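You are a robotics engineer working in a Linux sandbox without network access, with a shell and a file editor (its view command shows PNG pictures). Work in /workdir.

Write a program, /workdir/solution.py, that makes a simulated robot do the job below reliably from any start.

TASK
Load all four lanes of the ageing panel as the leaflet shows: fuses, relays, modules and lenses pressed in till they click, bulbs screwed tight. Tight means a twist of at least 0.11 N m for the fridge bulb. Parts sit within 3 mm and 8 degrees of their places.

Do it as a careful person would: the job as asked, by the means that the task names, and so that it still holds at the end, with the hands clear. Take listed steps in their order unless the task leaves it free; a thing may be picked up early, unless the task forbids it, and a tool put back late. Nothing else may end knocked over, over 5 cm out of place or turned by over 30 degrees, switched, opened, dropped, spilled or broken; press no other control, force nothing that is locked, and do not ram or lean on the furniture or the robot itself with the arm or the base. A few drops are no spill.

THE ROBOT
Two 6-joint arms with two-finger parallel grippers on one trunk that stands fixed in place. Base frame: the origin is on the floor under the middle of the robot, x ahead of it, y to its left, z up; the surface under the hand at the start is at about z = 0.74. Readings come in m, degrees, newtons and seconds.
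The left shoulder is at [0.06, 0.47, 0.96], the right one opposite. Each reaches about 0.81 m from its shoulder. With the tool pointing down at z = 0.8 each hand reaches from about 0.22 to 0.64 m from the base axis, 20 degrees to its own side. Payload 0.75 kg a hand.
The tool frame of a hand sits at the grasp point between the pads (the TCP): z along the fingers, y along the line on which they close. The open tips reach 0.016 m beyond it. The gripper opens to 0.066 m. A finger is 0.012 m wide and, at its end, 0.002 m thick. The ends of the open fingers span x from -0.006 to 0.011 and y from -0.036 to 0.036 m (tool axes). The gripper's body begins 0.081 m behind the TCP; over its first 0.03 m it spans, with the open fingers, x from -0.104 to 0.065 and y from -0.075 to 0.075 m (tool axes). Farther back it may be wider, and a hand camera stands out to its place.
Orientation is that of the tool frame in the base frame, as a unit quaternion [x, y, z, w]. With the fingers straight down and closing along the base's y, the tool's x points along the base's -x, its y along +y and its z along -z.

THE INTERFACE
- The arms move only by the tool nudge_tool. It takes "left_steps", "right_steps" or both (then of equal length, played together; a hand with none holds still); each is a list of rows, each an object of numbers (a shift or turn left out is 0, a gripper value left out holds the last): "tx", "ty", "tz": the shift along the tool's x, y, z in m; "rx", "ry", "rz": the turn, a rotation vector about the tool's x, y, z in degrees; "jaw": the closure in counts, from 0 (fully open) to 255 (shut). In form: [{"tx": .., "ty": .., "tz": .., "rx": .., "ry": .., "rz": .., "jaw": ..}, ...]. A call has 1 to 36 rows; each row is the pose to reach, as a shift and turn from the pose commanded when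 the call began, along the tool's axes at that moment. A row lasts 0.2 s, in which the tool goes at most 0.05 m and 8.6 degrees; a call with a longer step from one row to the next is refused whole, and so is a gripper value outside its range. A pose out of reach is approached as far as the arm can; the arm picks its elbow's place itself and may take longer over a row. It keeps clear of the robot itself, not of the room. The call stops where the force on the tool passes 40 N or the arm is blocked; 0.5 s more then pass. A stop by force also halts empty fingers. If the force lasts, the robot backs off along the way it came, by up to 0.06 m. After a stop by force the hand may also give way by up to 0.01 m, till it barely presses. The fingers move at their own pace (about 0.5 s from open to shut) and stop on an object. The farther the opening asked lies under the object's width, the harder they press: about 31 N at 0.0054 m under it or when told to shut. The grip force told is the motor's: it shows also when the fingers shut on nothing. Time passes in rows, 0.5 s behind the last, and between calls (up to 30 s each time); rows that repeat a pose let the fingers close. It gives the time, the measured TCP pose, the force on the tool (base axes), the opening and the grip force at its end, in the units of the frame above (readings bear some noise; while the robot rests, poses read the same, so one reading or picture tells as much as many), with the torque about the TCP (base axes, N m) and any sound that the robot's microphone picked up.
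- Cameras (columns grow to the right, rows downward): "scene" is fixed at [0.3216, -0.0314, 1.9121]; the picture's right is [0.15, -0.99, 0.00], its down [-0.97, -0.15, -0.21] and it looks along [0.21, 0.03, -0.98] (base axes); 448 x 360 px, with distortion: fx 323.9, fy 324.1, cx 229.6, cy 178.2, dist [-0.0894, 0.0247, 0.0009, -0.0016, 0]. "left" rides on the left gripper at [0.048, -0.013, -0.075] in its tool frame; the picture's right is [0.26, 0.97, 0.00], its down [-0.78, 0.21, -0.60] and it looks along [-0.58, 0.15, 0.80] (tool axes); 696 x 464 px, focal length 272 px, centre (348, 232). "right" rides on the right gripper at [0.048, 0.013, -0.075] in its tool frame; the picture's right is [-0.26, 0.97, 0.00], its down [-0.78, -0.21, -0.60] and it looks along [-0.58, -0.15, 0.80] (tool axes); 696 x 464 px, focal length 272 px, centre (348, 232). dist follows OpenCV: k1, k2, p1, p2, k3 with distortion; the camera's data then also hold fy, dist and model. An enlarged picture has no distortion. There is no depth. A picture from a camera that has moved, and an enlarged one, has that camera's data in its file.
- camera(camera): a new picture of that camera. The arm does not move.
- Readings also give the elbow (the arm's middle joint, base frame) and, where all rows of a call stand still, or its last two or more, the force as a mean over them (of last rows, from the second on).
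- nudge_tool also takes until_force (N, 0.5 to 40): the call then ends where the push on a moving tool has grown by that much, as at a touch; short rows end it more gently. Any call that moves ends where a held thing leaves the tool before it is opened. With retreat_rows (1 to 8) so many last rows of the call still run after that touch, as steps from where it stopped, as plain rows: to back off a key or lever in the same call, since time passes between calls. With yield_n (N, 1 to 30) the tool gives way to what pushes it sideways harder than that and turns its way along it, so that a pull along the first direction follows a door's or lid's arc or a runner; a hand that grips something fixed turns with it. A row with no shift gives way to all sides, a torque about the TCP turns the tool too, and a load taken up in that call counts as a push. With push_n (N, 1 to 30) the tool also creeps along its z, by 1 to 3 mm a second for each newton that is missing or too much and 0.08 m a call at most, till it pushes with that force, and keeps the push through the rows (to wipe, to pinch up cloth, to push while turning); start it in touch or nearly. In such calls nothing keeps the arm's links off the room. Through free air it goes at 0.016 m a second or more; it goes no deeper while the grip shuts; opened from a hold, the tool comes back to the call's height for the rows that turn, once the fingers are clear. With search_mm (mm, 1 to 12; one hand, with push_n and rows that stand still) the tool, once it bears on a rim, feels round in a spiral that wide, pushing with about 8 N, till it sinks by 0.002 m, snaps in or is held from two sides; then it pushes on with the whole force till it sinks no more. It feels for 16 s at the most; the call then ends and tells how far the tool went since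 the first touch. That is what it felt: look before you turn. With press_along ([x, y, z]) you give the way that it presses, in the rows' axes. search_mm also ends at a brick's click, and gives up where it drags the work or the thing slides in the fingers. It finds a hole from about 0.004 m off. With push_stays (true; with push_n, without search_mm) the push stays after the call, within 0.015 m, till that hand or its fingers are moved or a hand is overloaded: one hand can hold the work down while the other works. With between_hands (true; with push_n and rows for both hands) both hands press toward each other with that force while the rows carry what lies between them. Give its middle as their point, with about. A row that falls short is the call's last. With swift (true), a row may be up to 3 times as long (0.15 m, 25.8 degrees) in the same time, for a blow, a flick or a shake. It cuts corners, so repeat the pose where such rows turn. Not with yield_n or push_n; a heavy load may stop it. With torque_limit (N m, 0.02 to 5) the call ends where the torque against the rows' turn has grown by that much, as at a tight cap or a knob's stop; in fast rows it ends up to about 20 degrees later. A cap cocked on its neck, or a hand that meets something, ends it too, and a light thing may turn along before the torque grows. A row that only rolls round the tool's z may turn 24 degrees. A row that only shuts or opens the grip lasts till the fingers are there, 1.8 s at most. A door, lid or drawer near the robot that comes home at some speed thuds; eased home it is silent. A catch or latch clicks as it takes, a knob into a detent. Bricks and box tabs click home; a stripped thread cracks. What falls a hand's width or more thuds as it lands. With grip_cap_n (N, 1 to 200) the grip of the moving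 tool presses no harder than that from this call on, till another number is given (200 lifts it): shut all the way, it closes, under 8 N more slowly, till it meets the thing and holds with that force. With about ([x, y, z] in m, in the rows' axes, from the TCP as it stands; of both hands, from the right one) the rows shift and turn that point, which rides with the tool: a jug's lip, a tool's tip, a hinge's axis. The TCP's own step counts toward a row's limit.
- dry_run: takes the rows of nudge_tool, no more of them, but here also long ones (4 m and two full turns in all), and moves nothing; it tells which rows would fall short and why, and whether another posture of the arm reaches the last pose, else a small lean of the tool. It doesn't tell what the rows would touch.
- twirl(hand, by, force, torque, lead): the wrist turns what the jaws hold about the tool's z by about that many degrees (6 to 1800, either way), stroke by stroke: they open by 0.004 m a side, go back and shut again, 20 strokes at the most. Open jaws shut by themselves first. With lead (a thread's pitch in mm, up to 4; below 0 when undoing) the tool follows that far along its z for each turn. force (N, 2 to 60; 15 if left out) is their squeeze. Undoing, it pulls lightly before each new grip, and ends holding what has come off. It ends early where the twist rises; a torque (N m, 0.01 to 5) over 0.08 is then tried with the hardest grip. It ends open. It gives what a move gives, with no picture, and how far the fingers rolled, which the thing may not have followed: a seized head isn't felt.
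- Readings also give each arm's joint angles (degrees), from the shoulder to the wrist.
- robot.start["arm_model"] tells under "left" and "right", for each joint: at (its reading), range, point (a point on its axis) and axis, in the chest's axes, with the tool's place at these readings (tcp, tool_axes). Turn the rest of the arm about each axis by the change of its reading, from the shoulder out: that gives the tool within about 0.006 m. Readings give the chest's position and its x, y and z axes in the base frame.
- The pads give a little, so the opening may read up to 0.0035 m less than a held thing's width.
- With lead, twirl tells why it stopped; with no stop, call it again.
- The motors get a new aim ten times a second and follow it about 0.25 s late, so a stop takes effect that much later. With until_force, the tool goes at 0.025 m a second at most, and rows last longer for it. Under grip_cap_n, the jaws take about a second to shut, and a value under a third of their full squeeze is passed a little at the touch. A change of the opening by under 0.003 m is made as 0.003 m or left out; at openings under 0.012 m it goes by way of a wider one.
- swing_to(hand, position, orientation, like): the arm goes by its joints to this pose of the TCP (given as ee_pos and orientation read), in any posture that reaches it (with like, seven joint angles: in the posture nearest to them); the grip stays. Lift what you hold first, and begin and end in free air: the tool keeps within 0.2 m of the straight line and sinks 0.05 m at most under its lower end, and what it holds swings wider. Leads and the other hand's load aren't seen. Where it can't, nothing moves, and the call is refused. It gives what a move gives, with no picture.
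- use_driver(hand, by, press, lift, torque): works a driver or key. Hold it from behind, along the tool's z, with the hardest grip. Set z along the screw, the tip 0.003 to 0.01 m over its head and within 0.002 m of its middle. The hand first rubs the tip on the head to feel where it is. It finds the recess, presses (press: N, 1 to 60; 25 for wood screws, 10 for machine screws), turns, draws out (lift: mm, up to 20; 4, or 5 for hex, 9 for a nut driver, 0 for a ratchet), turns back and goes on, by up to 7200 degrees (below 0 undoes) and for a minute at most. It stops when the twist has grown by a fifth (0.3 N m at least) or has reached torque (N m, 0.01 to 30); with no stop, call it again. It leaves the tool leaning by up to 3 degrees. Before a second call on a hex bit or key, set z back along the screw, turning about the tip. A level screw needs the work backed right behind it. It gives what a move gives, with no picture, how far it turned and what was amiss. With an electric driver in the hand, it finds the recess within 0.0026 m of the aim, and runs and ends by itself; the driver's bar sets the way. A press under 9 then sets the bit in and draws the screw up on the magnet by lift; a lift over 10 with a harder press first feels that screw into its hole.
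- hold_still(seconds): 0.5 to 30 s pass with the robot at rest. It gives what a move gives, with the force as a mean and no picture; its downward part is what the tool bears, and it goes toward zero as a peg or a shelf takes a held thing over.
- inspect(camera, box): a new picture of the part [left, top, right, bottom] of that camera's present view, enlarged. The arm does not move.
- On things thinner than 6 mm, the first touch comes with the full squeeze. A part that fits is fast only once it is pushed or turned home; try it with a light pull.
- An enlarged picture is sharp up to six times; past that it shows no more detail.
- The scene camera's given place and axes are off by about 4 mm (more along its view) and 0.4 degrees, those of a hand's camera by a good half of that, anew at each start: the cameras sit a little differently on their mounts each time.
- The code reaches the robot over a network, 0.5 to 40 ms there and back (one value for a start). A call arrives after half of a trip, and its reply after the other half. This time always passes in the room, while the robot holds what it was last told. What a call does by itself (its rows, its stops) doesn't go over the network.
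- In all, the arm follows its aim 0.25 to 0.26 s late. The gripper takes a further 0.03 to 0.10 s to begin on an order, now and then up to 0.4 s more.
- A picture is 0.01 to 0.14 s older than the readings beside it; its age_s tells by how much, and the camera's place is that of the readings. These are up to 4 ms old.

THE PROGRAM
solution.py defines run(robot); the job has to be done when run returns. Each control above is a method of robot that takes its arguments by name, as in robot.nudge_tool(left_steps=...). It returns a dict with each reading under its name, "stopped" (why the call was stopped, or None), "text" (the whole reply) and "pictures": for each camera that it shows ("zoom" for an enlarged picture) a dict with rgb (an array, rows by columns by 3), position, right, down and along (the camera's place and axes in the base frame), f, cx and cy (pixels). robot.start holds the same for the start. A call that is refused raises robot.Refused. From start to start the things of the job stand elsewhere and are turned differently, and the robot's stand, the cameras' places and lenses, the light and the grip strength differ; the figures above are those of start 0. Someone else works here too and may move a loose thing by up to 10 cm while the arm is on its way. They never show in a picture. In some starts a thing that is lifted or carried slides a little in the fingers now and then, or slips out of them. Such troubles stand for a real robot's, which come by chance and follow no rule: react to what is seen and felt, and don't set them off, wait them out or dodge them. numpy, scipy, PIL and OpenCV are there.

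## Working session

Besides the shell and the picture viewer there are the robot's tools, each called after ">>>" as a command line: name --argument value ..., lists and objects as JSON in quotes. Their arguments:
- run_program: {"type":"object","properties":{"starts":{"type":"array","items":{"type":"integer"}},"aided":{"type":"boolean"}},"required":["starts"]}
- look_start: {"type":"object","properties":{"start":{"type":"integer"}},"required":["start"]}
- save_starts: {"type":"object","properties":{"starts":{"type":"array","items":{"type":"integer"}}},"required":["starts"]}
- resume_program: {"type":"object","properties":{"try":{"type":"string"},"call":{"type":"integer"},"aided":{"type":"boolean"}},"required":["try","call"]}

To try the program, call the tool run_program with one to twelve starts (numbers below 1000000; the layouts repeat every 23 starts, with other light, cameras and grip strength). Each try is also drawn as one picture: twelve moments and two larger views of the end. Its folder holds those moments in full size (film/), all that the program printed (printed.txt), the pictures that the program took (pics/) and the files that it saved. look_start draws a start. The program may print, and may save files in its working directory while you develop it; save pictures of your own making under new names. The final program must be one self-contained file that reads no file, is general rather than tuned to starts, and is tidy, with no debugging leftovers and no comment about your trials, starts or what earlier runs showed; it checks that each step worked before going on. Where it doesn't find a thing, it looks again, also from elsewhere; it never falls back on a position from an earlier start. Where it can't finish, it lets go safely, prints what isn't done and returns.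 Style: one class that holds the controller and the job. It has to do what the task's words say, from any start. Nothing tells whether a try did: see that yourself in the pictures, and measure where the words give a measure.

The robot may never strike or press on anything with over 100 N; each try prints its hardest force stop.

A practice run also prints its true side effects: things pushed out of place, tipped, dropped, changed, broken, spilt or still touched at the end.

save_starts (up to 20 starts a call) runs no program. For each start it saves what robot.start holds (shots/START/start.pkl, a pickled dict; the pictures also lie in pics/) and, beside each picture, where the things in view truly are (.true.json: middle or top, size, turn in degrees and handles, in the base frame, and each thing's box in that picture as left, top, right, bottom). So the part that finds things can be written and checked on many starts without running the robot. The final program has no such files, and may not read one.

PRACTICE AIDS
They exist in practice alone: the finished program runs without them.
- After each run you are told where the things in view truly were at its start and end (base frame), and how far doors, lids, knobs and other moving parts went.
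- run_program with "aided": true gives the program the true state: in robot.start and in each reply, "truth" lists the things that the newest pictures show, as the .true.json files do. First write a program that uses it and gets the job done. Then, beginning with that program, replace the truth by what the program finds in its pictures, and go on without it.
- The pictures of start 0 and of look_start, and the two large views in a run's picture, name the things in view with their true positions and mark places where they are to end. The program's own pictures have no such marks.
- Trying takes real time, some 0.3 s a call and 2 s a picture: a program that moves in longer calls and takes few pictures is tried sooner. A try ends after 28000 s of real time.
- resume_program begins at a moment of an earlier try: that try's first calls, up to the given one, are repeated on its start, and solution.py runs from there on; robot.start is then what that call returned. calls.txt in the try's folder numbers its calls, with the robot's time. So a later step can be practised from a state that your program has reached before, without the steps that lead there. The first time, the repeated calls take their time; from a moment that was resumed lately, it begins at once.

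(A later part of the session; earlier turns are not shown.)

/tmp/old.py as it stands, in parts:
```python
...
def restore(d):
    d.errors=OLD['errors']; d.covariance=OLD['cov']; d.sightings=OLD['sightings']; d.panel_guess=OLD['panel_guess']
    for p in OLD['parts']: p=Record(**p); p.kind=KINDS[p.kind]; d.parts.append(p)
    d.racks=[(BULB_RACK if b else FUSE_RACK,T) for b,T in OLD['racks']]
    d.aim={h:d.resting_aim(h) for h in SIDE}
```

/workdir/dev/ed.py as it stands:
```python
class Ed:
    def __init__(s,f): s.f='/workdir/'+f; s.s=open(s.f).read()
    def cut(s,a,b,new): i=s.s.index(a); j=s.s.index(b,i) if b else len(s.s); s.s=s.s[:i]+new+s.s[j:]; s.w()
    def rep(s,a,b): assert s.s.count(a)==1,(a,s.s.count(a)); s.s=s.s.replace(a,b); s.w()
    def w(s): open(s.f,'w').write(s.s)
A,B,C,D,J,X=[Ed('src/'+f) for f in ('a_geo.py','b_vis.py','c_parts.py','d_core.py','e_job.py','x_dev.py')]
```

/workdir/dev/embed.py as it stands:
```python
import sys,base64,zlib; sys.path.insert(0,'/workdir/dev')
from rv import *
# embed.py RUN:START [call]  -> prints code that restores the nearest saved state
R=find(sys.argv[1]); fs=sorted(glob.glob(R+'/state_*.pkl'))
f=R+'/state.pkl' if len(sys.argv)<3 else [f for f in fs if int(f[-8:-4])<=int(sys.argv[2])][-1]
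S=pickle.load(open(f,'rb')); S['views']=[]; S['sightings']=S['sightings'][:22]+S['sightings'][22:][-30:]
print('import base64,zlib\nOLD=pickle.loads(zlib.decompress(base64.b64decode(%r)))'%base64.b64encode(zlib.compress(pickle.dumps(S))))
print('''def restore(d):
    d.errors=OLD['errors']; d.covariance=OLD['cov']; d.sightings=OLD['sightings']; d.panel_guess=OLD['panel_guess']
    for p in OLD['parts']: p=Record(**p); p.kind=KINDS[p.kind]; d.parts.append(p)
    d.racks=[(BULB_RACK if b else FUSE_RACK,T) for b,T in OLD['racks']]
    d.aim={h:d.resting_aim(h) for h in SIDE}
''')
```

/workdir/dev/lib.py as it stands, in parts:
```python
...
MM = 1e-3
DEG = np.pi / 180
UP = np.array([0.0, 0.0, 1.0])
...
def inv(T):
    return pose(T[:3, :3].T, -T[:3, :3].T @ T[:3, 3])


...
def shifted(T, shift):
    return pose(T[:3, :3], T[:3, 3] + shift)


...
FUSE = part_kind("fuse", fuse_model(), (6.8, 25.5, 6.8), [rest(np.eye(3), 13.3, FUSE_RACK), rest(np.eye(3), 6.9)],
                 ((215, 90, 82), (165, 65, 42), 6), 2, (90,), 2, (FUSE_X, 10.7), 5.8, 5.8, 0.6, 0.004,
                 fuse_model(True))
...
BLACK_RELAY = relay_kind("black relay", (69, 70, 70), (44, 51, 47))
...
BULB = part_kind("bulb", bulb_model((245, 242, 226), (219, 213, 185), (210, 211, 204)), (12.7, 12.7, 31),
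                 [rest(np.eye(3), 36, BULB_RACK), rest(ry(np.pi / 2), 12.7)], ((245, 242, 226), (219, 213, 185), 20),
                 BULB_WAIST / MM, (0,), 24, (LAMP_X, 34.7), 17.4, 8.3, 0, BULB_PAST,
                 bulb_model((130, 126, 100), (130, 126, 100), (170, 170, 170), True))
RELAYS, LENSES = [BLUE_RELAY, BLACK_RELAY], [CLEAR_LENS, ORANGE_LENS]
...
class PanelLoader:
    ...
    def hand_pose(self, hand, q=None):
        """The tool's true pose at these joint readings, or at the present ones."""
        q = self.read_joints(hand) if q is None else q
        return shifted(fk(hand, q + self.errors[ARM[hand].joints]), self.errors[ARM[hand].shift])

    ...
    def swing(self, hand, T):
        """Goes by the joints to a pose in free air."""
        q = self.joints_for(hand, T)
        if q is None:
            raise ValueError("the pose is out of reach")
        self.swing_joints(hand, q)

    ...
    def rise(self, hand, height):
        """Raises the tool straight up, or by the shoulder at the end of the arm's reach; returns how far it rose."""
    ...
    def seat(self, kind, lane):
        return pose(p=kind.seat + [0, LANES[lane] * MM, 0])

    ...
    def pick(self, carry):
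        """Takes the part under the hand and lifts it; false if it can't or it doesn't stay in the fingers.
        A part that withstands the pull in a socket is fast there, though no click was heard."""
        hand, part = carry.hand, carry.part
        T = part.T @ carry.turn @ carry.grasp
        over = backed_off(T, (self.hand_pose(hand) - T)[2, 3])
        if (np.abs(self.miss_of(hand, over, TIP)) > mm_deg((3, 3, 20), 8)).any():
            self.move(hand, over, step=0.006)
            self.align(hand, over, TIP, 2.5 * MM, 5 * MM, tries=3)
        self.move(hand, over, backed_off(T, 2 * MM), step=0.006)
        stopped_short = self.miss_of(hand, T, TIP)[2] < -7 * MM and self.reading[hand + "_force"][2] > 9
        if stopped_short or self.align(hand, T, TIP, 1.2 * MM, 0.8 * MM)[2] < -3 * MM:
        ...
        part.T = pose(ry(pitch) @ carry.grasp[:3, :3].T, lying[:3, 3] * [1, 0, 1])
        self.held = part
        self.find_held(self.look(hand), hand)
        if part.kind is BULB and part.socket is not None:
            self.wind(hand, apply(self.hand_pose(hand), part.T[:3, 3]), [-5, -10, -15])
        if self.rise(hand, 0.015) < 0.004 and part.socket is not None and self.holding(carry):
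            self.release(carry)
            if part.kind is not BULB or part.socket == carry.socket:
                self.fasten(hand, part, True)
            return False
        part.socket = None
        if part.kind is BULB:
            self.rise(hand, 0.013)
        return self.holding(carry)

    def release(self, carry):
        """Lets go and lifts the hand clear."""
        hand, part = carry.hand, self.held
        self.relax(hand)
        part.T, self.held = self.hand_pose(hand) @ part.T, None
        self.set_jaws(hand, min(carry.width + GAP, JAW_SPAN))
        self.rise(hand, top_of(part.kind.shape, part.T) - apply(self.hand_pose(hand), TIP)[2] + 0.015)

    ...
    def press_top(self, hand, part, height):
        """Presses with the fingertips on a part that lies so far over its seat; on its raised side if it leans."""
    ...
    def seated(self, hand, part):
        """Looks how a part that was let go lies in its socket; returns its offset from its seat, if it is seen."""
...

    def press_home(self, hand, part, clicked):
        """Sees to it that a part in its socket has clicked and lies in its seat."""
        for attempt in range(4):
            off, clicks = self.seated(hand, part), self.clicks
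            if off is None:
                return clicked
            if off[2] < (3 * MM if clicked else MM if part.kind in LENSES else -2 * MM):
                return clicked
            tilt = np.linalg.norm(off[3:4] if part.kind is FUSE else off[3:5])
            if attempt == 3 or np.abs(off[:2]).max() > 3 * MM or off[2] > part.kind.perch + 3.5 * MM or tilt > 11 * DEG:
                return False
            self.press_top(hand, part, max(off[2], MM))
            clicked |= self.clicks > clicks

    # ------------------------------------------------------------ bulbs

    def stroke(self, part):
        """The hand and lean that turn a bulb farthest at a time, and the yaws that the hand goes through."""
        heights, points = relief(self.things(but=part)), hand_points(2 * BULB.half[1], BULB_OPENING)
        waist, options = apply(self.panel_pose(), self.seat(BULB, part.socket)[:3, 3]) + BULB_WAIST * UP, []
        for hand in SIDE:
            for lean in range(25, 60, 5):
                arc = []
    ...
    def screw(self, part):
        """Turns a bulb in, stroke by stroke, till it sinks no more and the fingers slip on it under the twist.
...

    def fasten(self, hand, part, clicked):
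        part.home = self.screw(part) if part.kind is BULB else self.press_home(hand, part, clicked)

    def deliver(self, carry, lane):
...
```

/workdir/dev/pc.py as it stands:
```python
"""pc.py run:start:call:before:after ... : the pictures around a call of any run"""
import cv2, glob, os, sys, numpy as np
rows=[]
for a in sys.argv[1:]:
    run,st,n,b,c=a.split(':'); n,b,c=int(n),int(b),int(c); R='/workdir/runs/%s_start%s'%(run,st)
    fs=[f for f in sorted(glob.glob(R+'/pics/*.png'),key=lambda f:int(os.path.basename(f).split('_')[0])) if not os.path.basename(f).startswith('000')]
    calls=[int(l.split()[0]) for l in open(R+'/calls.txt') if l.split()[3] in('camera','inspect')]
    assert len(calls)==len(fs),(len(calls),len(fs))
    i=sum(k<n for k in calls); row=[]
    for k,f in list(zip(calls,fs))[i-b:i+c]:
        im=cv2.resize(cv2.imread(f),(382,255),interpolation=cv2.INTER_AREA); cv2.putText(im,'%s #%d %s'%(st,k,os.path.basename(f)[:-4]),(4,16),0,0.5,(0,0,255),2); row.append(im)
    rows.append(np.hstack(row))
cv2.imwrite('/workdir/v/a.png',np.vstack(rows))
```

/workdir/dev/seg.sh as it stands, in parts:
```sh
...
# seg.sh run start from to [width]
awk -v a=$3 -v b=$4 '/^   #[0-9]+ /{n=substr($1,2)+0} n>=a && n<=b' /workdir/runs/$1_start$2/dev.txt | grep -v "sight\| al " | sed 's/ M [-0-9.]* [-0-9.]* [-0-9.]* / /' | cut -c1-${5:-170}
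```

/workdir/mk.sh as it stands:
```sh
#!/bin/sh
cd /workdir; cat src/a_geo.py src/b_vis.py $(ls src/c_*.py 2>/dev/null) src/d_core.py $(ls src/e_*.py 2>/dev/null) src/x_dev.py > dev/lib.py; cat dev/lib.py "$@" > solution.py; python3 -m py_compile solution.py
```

View /workdir/v/a.png

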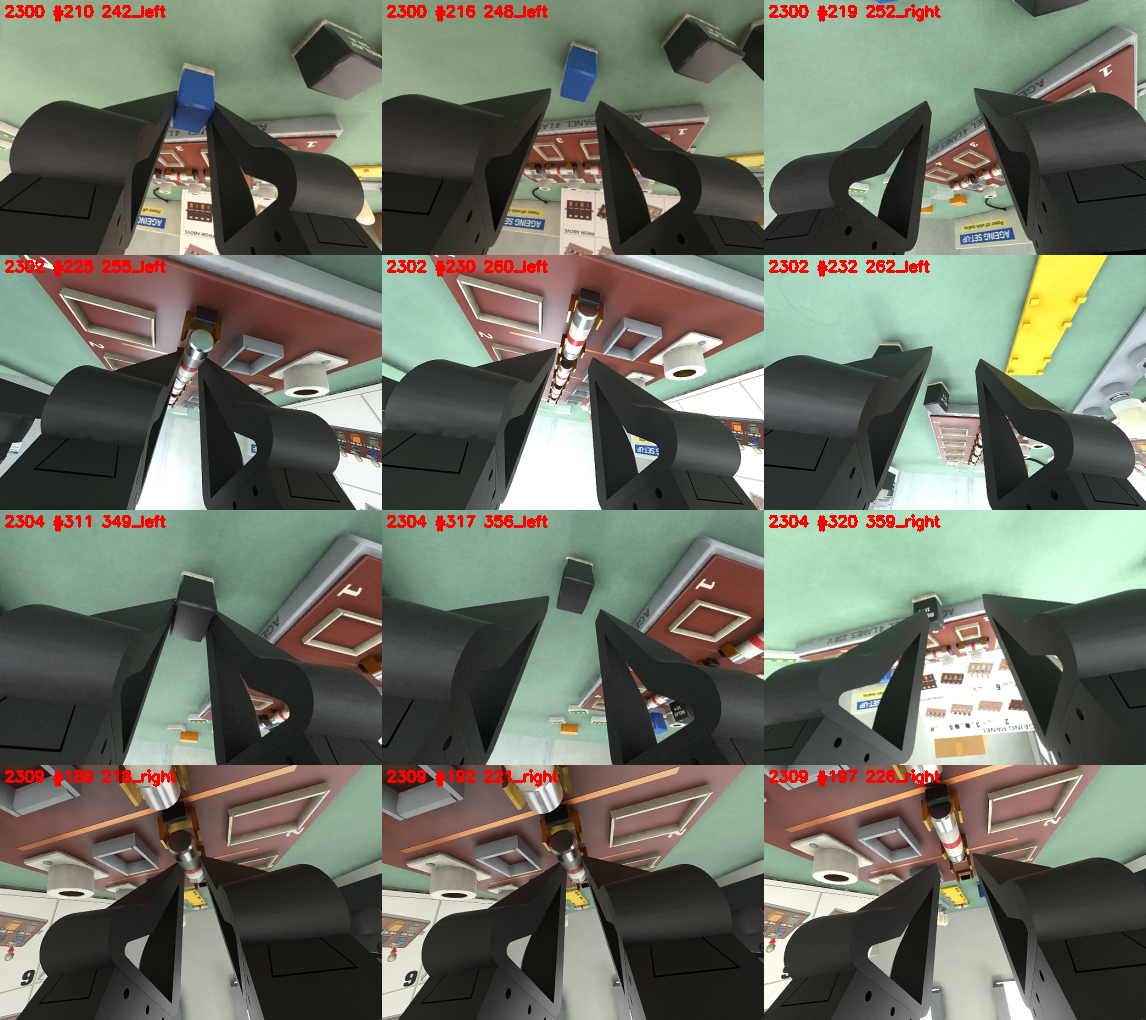

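```bash
cd /workdir && cat > dev/e30.py <<'E'
from ed import *
J.rep('''        """Takes the part under the hand and lifts it; false if it can't or it doesn't stay in the fingers.
        A part that withstands the pull in a socket is fast there, though no click was heard."""
''','''        """Takes the part under the hand and lifts it; false if it can't or it doesn't stay in the fingers.
        A part that withstands the pull in a socket is left there and made fast."""
''')
J.rep("                self.fasten(hand, part, True)\n","                self.fasten(hand, part, stuck=True)\n")
J.cut("    def press_home(","    # ------------------------------------------------------------ bulbs",'''    def press_home(self, hand, part, clicked, stuck):
        """Sees to it that a part in its socket has clicked and lies in its seat. One that is stuck without a click
        may be wedged, or its click went unheard: it counts as clicked only when firm presses bring none."""
        for attempt in range(4):
            off, clicks = self.seated(hand, part), self.clicks
            if off is None:
                return clicked
            sunk = part.kind in LENSES and off[2] < MM
            clicked |= stuck and (sunk or attempt > 1)
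            if sunk or clicked and off[2] < 3 * MM:
                return clicked
            tilt = np.linalg.norm(off[3:4] if part.kind is FUSE else off[3:5])
            if attempt == 3 or np.abs(off[:2]).max() > 3 * MM or off[2] > part.kind.perch + 3.5 * MM or tilt > 11 * DEG:
                return False
            self.press_top(hand, part, max(off[2], MM))
            clicked |= self.clicks > clicks

''')
J.rep('''    def fasten(self, hand, part, clicked):
        part.home = self.screw(part) if part.kind is BULB else self.press_home(hand, part, clicked)
''','''    def fasten(self, hand, part, clicked=False, stuck=False):
        part.home = self.screw(part) if part.kind is BULB else self.press_home(hand, part, clicked, stuck)
''')
E
PYTHONPATH=dev:$PYTHONPATH python3 dev/e30.py && diff -r dev/src_052 src; python3 dev/pc.py 056:2309:201:1:3 056:2309:215:0:4; awk '$1>195 && $1<240{printf "%s:%s:%s ", $1,$2,substr($4,1,5)}' runs/056_start2309/calls.txt
```

```text
diff -r dev/src_052/e_job.py src/e_job.py
212c212
<         A part that withstands the pull in a socket is fast there, though no click was heard."""
---
>         A part that withstands the pull in a socket is left there and made fast."""
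237c237
<                 self.fasten(hand, part, True)
---
>                 self.fasten(hand, part, stuck=True)
419,420c419,421
<     def press_home(self, hand, part, clicked):
<         """Sees to it that a part in its socket has clicked and lies in its seat."""
---
>     def press_home(self, hand, part, clicked, stuck):
>         """Sees to it that a part in its socket has clicked and lies in its seat. One that is stuck without a click
>         may be wedged, or its click went unheard: it counts as clicked only when firm presses bring none."""
425c426,428
<             if off[2] < (3 * MM if clicked else MM if part.kind in LENSES else -2 * MM):
---
>             sunk = part.kind in LENSES and off[2] < MM
>             clicked |= stuck and (sunk or attempt > 1)
>             if sunk or clicked and off[2] < 3 * MM:
524,525c527,528
<     def fasten(self, hand, part, clicked):
<         part.home = self.screw(part) if part.kind is BULB else self.press_home(hand, part, clicked)
---
>     def fasten(self, hand, part, clicked=False, stuck=False):
>         part.home = self.screw(part) if part.kind is BULB else self.press_home(hand, part, clicked, stuck)
196:336.3:nudge 197:336.3:camer 198:339.6:nudge 199:347.4:nudge 200:350.5:nudge 201:350.5:inspe 202:350.6:inspe 203:350.6:inspe 204:350.6:inspe 205:350.6:inspe 206:350.7:inspe 207:350.7:inspe 208:350.8:inspe 209:350.8:inspe 210:350.8:inspe 211:350.9:inspe 212:350.9:inspe 213:350.9:inspe 214:350.9:inspe 215:351.0:inspe 216:351.0:inspe 217:351.0:inspe 218:351.1:inspe 219:381.5:nudge 220:381.6:camer 221:383.4:nudge 222:384.4:nudge 223:384.4:camer 224:385.7:nudge 225:393.2:nudge 226:393.2:camer 227:395.2:nudge 228:395.2:camer 229:396.6:nudge 230:398.2:nudge 231:398.2:camer 232:400.4:nudge 233:401.3:nudge 234:403.1:nudge 235:404.4:nudge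 236:404.4:camer 237:409.1:nudge 238:409.1:camer 239:411.1:nudge 
```

View /workdir/v/a.png

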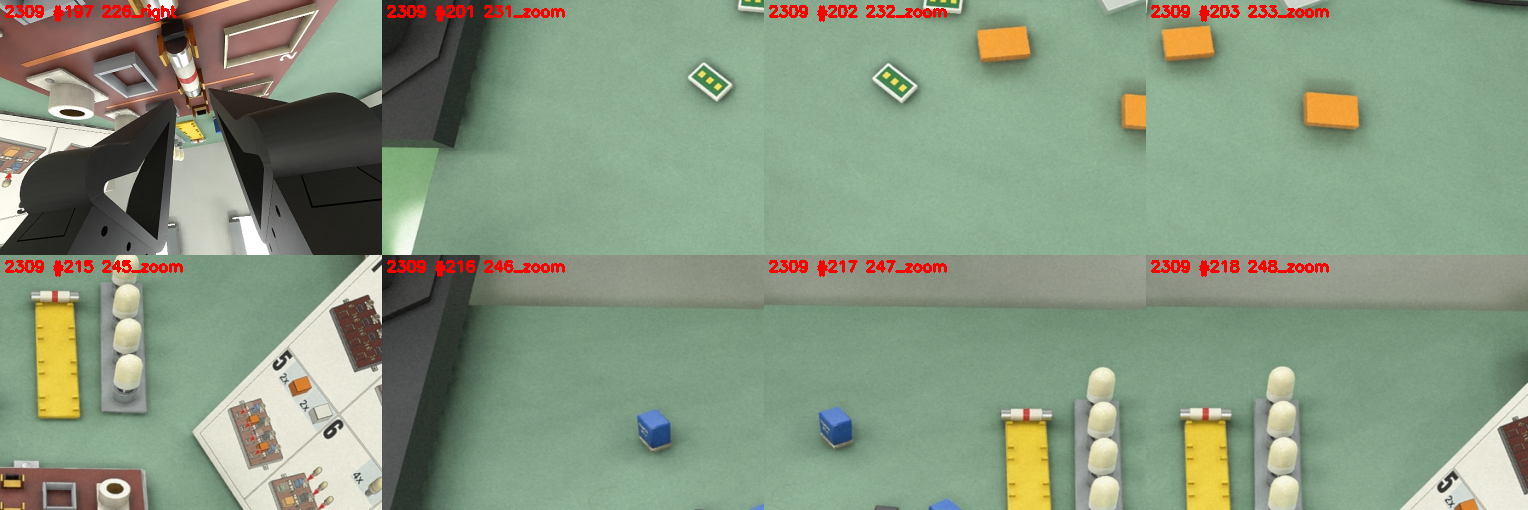

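```bash
cd /workdir && python3 dev/embed.py 57:2305 320 > dev/x3.py && cat >> dev/x3.py <<'E'
def go(d):
    restore(d); h='right'; d.parked={'left'}
    part=[p for p in d.parts if p.kind is BLACK_RELAY and p.home][0]; part.home=False
    part.T=inv(d.hand_pose(h))@shifted(part.T,0.002*UP); d.held=part
    d.swing(h,d.hand_pose(h))
    carry=Record(part=part,hand=h,width=0.028,socket=2); d.carry=carry
    d.release(carry); d.fasten(h,part,stuck=True); print('home',part.home,'clicks',d.clicks)
    d.rise(h,0.04)
E
./mk.sh dev/x3.py
```

```text
(no output)
```

>>> resume_program --try "056_start2305" --call 318 --aided true

```text
start 2305: the program ran to its end; ended at 518 s after 15 calls; force stops 0; side effects: none; picture: runs/062_start2305/film.png
truly, at the start (base frame, m): banded fuse middle [0.571, 0.308, 0.753], turned -3.0 degrees; banded fuse middle [0.568, 0.25, 0.753], turned -3.0 degrees; banded fuse middle [0.565, 0.195, 0.753], turned -3.0 degrees; banded fuse middle [0.562, 0.135, 0.753], turned -3.0 degrees; blue relay middle [0.447, 0.3, 0.758], turned -97.0 degrees; black relay middle [0.396, 0.142, 0.758], turned -109.0 degrees; black relay middle [0.441, 0.099, 0.758], turned -98.0 degrees; blue relay middle [0.369, 0.202, 0.758], turned -95.0 degrees; chip module middle [0.429, -0.309, 0.746], turned -55.0 degrees; chip module middle [0.375, -0.391, 0.746], turned -115.0 degrees; chip module middle [0.475, -0.455, 0.746], turned -54.0 degrees; chip module middle [0.47, -0.389, 0.746], turned -55.0 degrees; clear lens middle [0.658, -0.335, 0.751], turned -76.0 degrees; orange lens middle [0.692, -0.431, 0.751], turned -113.0 degrees; clear lens middle [0.557, -0.381, 0.751], turned -92.0 degrees; orange lens middle [0.527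, -0.521, 0.751], turned -107.0 degrees
truly, at the end (base frame, m): banded fuse middle [0.521, 0.005, 0.775], turned -90.0 degrees; banded fuse middle [0.521, -0.066, 0.775], turned -90.0 degrees; banded fuse middle [0.521, -0.206, 0.775], turned -90.0 degrees; blue relay middle [0.447, 0.3, 0.758], turned -97.0 degrees; black relay middle [0.396, 0.142, 0.758], turned -109.0 degrees; black relay middle [0.562, -0.135, 0.783], turned 91.0 degrees; blue relay middle [0.563, -0.205, 0.782], turned -88.0 degrees; chip module middle [0.429, -0.309, 0.746], turned -55.0 degrees; chip module middle [0.375, -0.391, 0.746], turned -115.0 degrees; chip module middle [0.475, -0.455, 0.746], turned -54.0 degrees; chip module middle [0.47, -0.389, 0.746], turned -55.0 degrees; clear lens middle [0.658, -0.335, 0.751], turned -76.0 degrees; orange lens middle [0.692, -0.431, 0.751], turned -113.0 degrees; clear lens middle [0.557, -0.381, 0.751], turned -92.0 degrees; orange lens middle [0.527, -0.521, 0.751], turned -107.0 degrees; fridge bulb middle [0.659, 0.27, 0.776], turned -97.0 degrees
home True clicks 1
```

```bash
cd /workdir && R=$(ls -d runs/*_start2305 | tail -1); echo $R; grep -v "sight\| al " $R/dev.txt | sed 's/ M [-0-9.]* [-0-9.]* [-0-9.]* / /' | cut -c1-190
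```

```text
runs/062_start2305
   #1 sw r 0  t 501.6 p 560.8 -143.6 802.9 F 5 4 -1 w 27.0 33.2 
   #2 nu r 2  t 502.5 p 560.7 -143.6 803.1 F -3 -5 -6 w 27.0 32.8 
   #3 nu r 1  t 503.4 p 560.8 -143.3 803.2 F 2 2 -1 w 39.0 0.1 
   #4 nu r 5  t 504.9 p 560.9 -142.2 833.7 F 5 3 -4 w 39.0 0.0 
   home black relay 0.97 0.92 [-0.54  0.58  1.56  3.1   0.72  1.43] at [ 561.8 -133.3  783.6] [([0.562, -0.135, 0.785], 91.0, 3)]
   #6 nu r 1  t 506.3 p 561.1 -142.2 834.5 F 6 4 -3 w 3.9 0.0 
   #7 nu r 4  t 507.7 p 565.5 -141.7 825.9 F -8 -4 1 w 3.9 0.0 
   #8 nu r 5  t 509.2 p 564.3 -141.8 819.6 F -2 -2 5 w 3.9 0.1 
   #9 nu r 6  t 510.9 p 564.7 -141.7 819.2 F 4 0 16 w 3.9 0.0 
   pressed 12 [ 0.38  0.21 -0.43  0.23 -0.1   0.06]
   #10 nu r 6  t 512.7 p 563.8 -142.0 817.6 F -4 -4 21 w 3.9 0.0 heard: snap
   pressed 19 [-0.64 -0.19 -2.08  0.24  0.37 -0.05]
   #11 nu r 2  t 513.6 p 563.5 -142.1 817.9 F 3 2 -1 w 3.9 0.1 
   #12 nu r 4  t 514.9 p 564.5 -142.4 839.0 F 0 0 -5 w 3.9 0.1 
   #13 nu r 1  t 515.9 p 564.8 -142.2 839.7 F 3 1 -5 w 39.9 0.0 
   home black relay 1.00 0.96 [-0.17  0.31 -1.3   3.4  -0.98  2.97] at [ 562.2 -133.7  780.7] [([0.562, -0.135, 0.783], 91.0, 5)]
   #15 nu r 7  t 518.2 p 564.0 -140.4 879.1 F 2 1 -4 w 39.9 0.0 
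```

```bash
cd /workdir && python3 dev/final.py && cp -r src dev/src_063 && cp solution.py dev/final_063.py && diff dev/final_052.py solution.py; python3 -m py_compile solution.py
```

```text
1764 lines
1343c1343
<         A part that withstands the pull in a socket is fast there, though no click was heard."""
---
>         A part that withstands the pull in a socket is left there and made fast."""
1368c1368
<                 self.fasten(hand, part, True)
---
>                 self.fasten(hand, part, stuck=True)
1546,1547c1546,1548
<     def press_home(self, hand, part, clicked):
<         """Sees to it that a part in its socket has clicked and lies in its seat."""
---
>     def press_home(self, hand, part, clicked, stuck):
>         """Sees to it that a part in its socket has clicked and lies in its seat. One that is stuck without a click
>         may be wedged, or its click went unheard: it counts as clicked only when firm presses bring none."""
1552c1553,1555
<             if off[2] < (3 * MM if clicked else MM if part.kind in LENSES else -2 * MM):
---
>             sunk = part.kind in LENSES and off[2] < MM
>             clicked |= stuck and (sunk or attempt > 1)
>             if sunk or clicked and off[2] < 3 * MM:
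1648,1649c1651,1652
<     def fasten(self, hand, part, clicked):
<         part.home = self.screw(part) if part.kind is BULB else self.press_home(hand, part, clicked)
---
>     def fasten(self, hand, part, clicked=False, stuck=False):
>         part.home = self.screw(part) if part.kind is BULB else self.press_home(hand, part, clicked, stuck)
```

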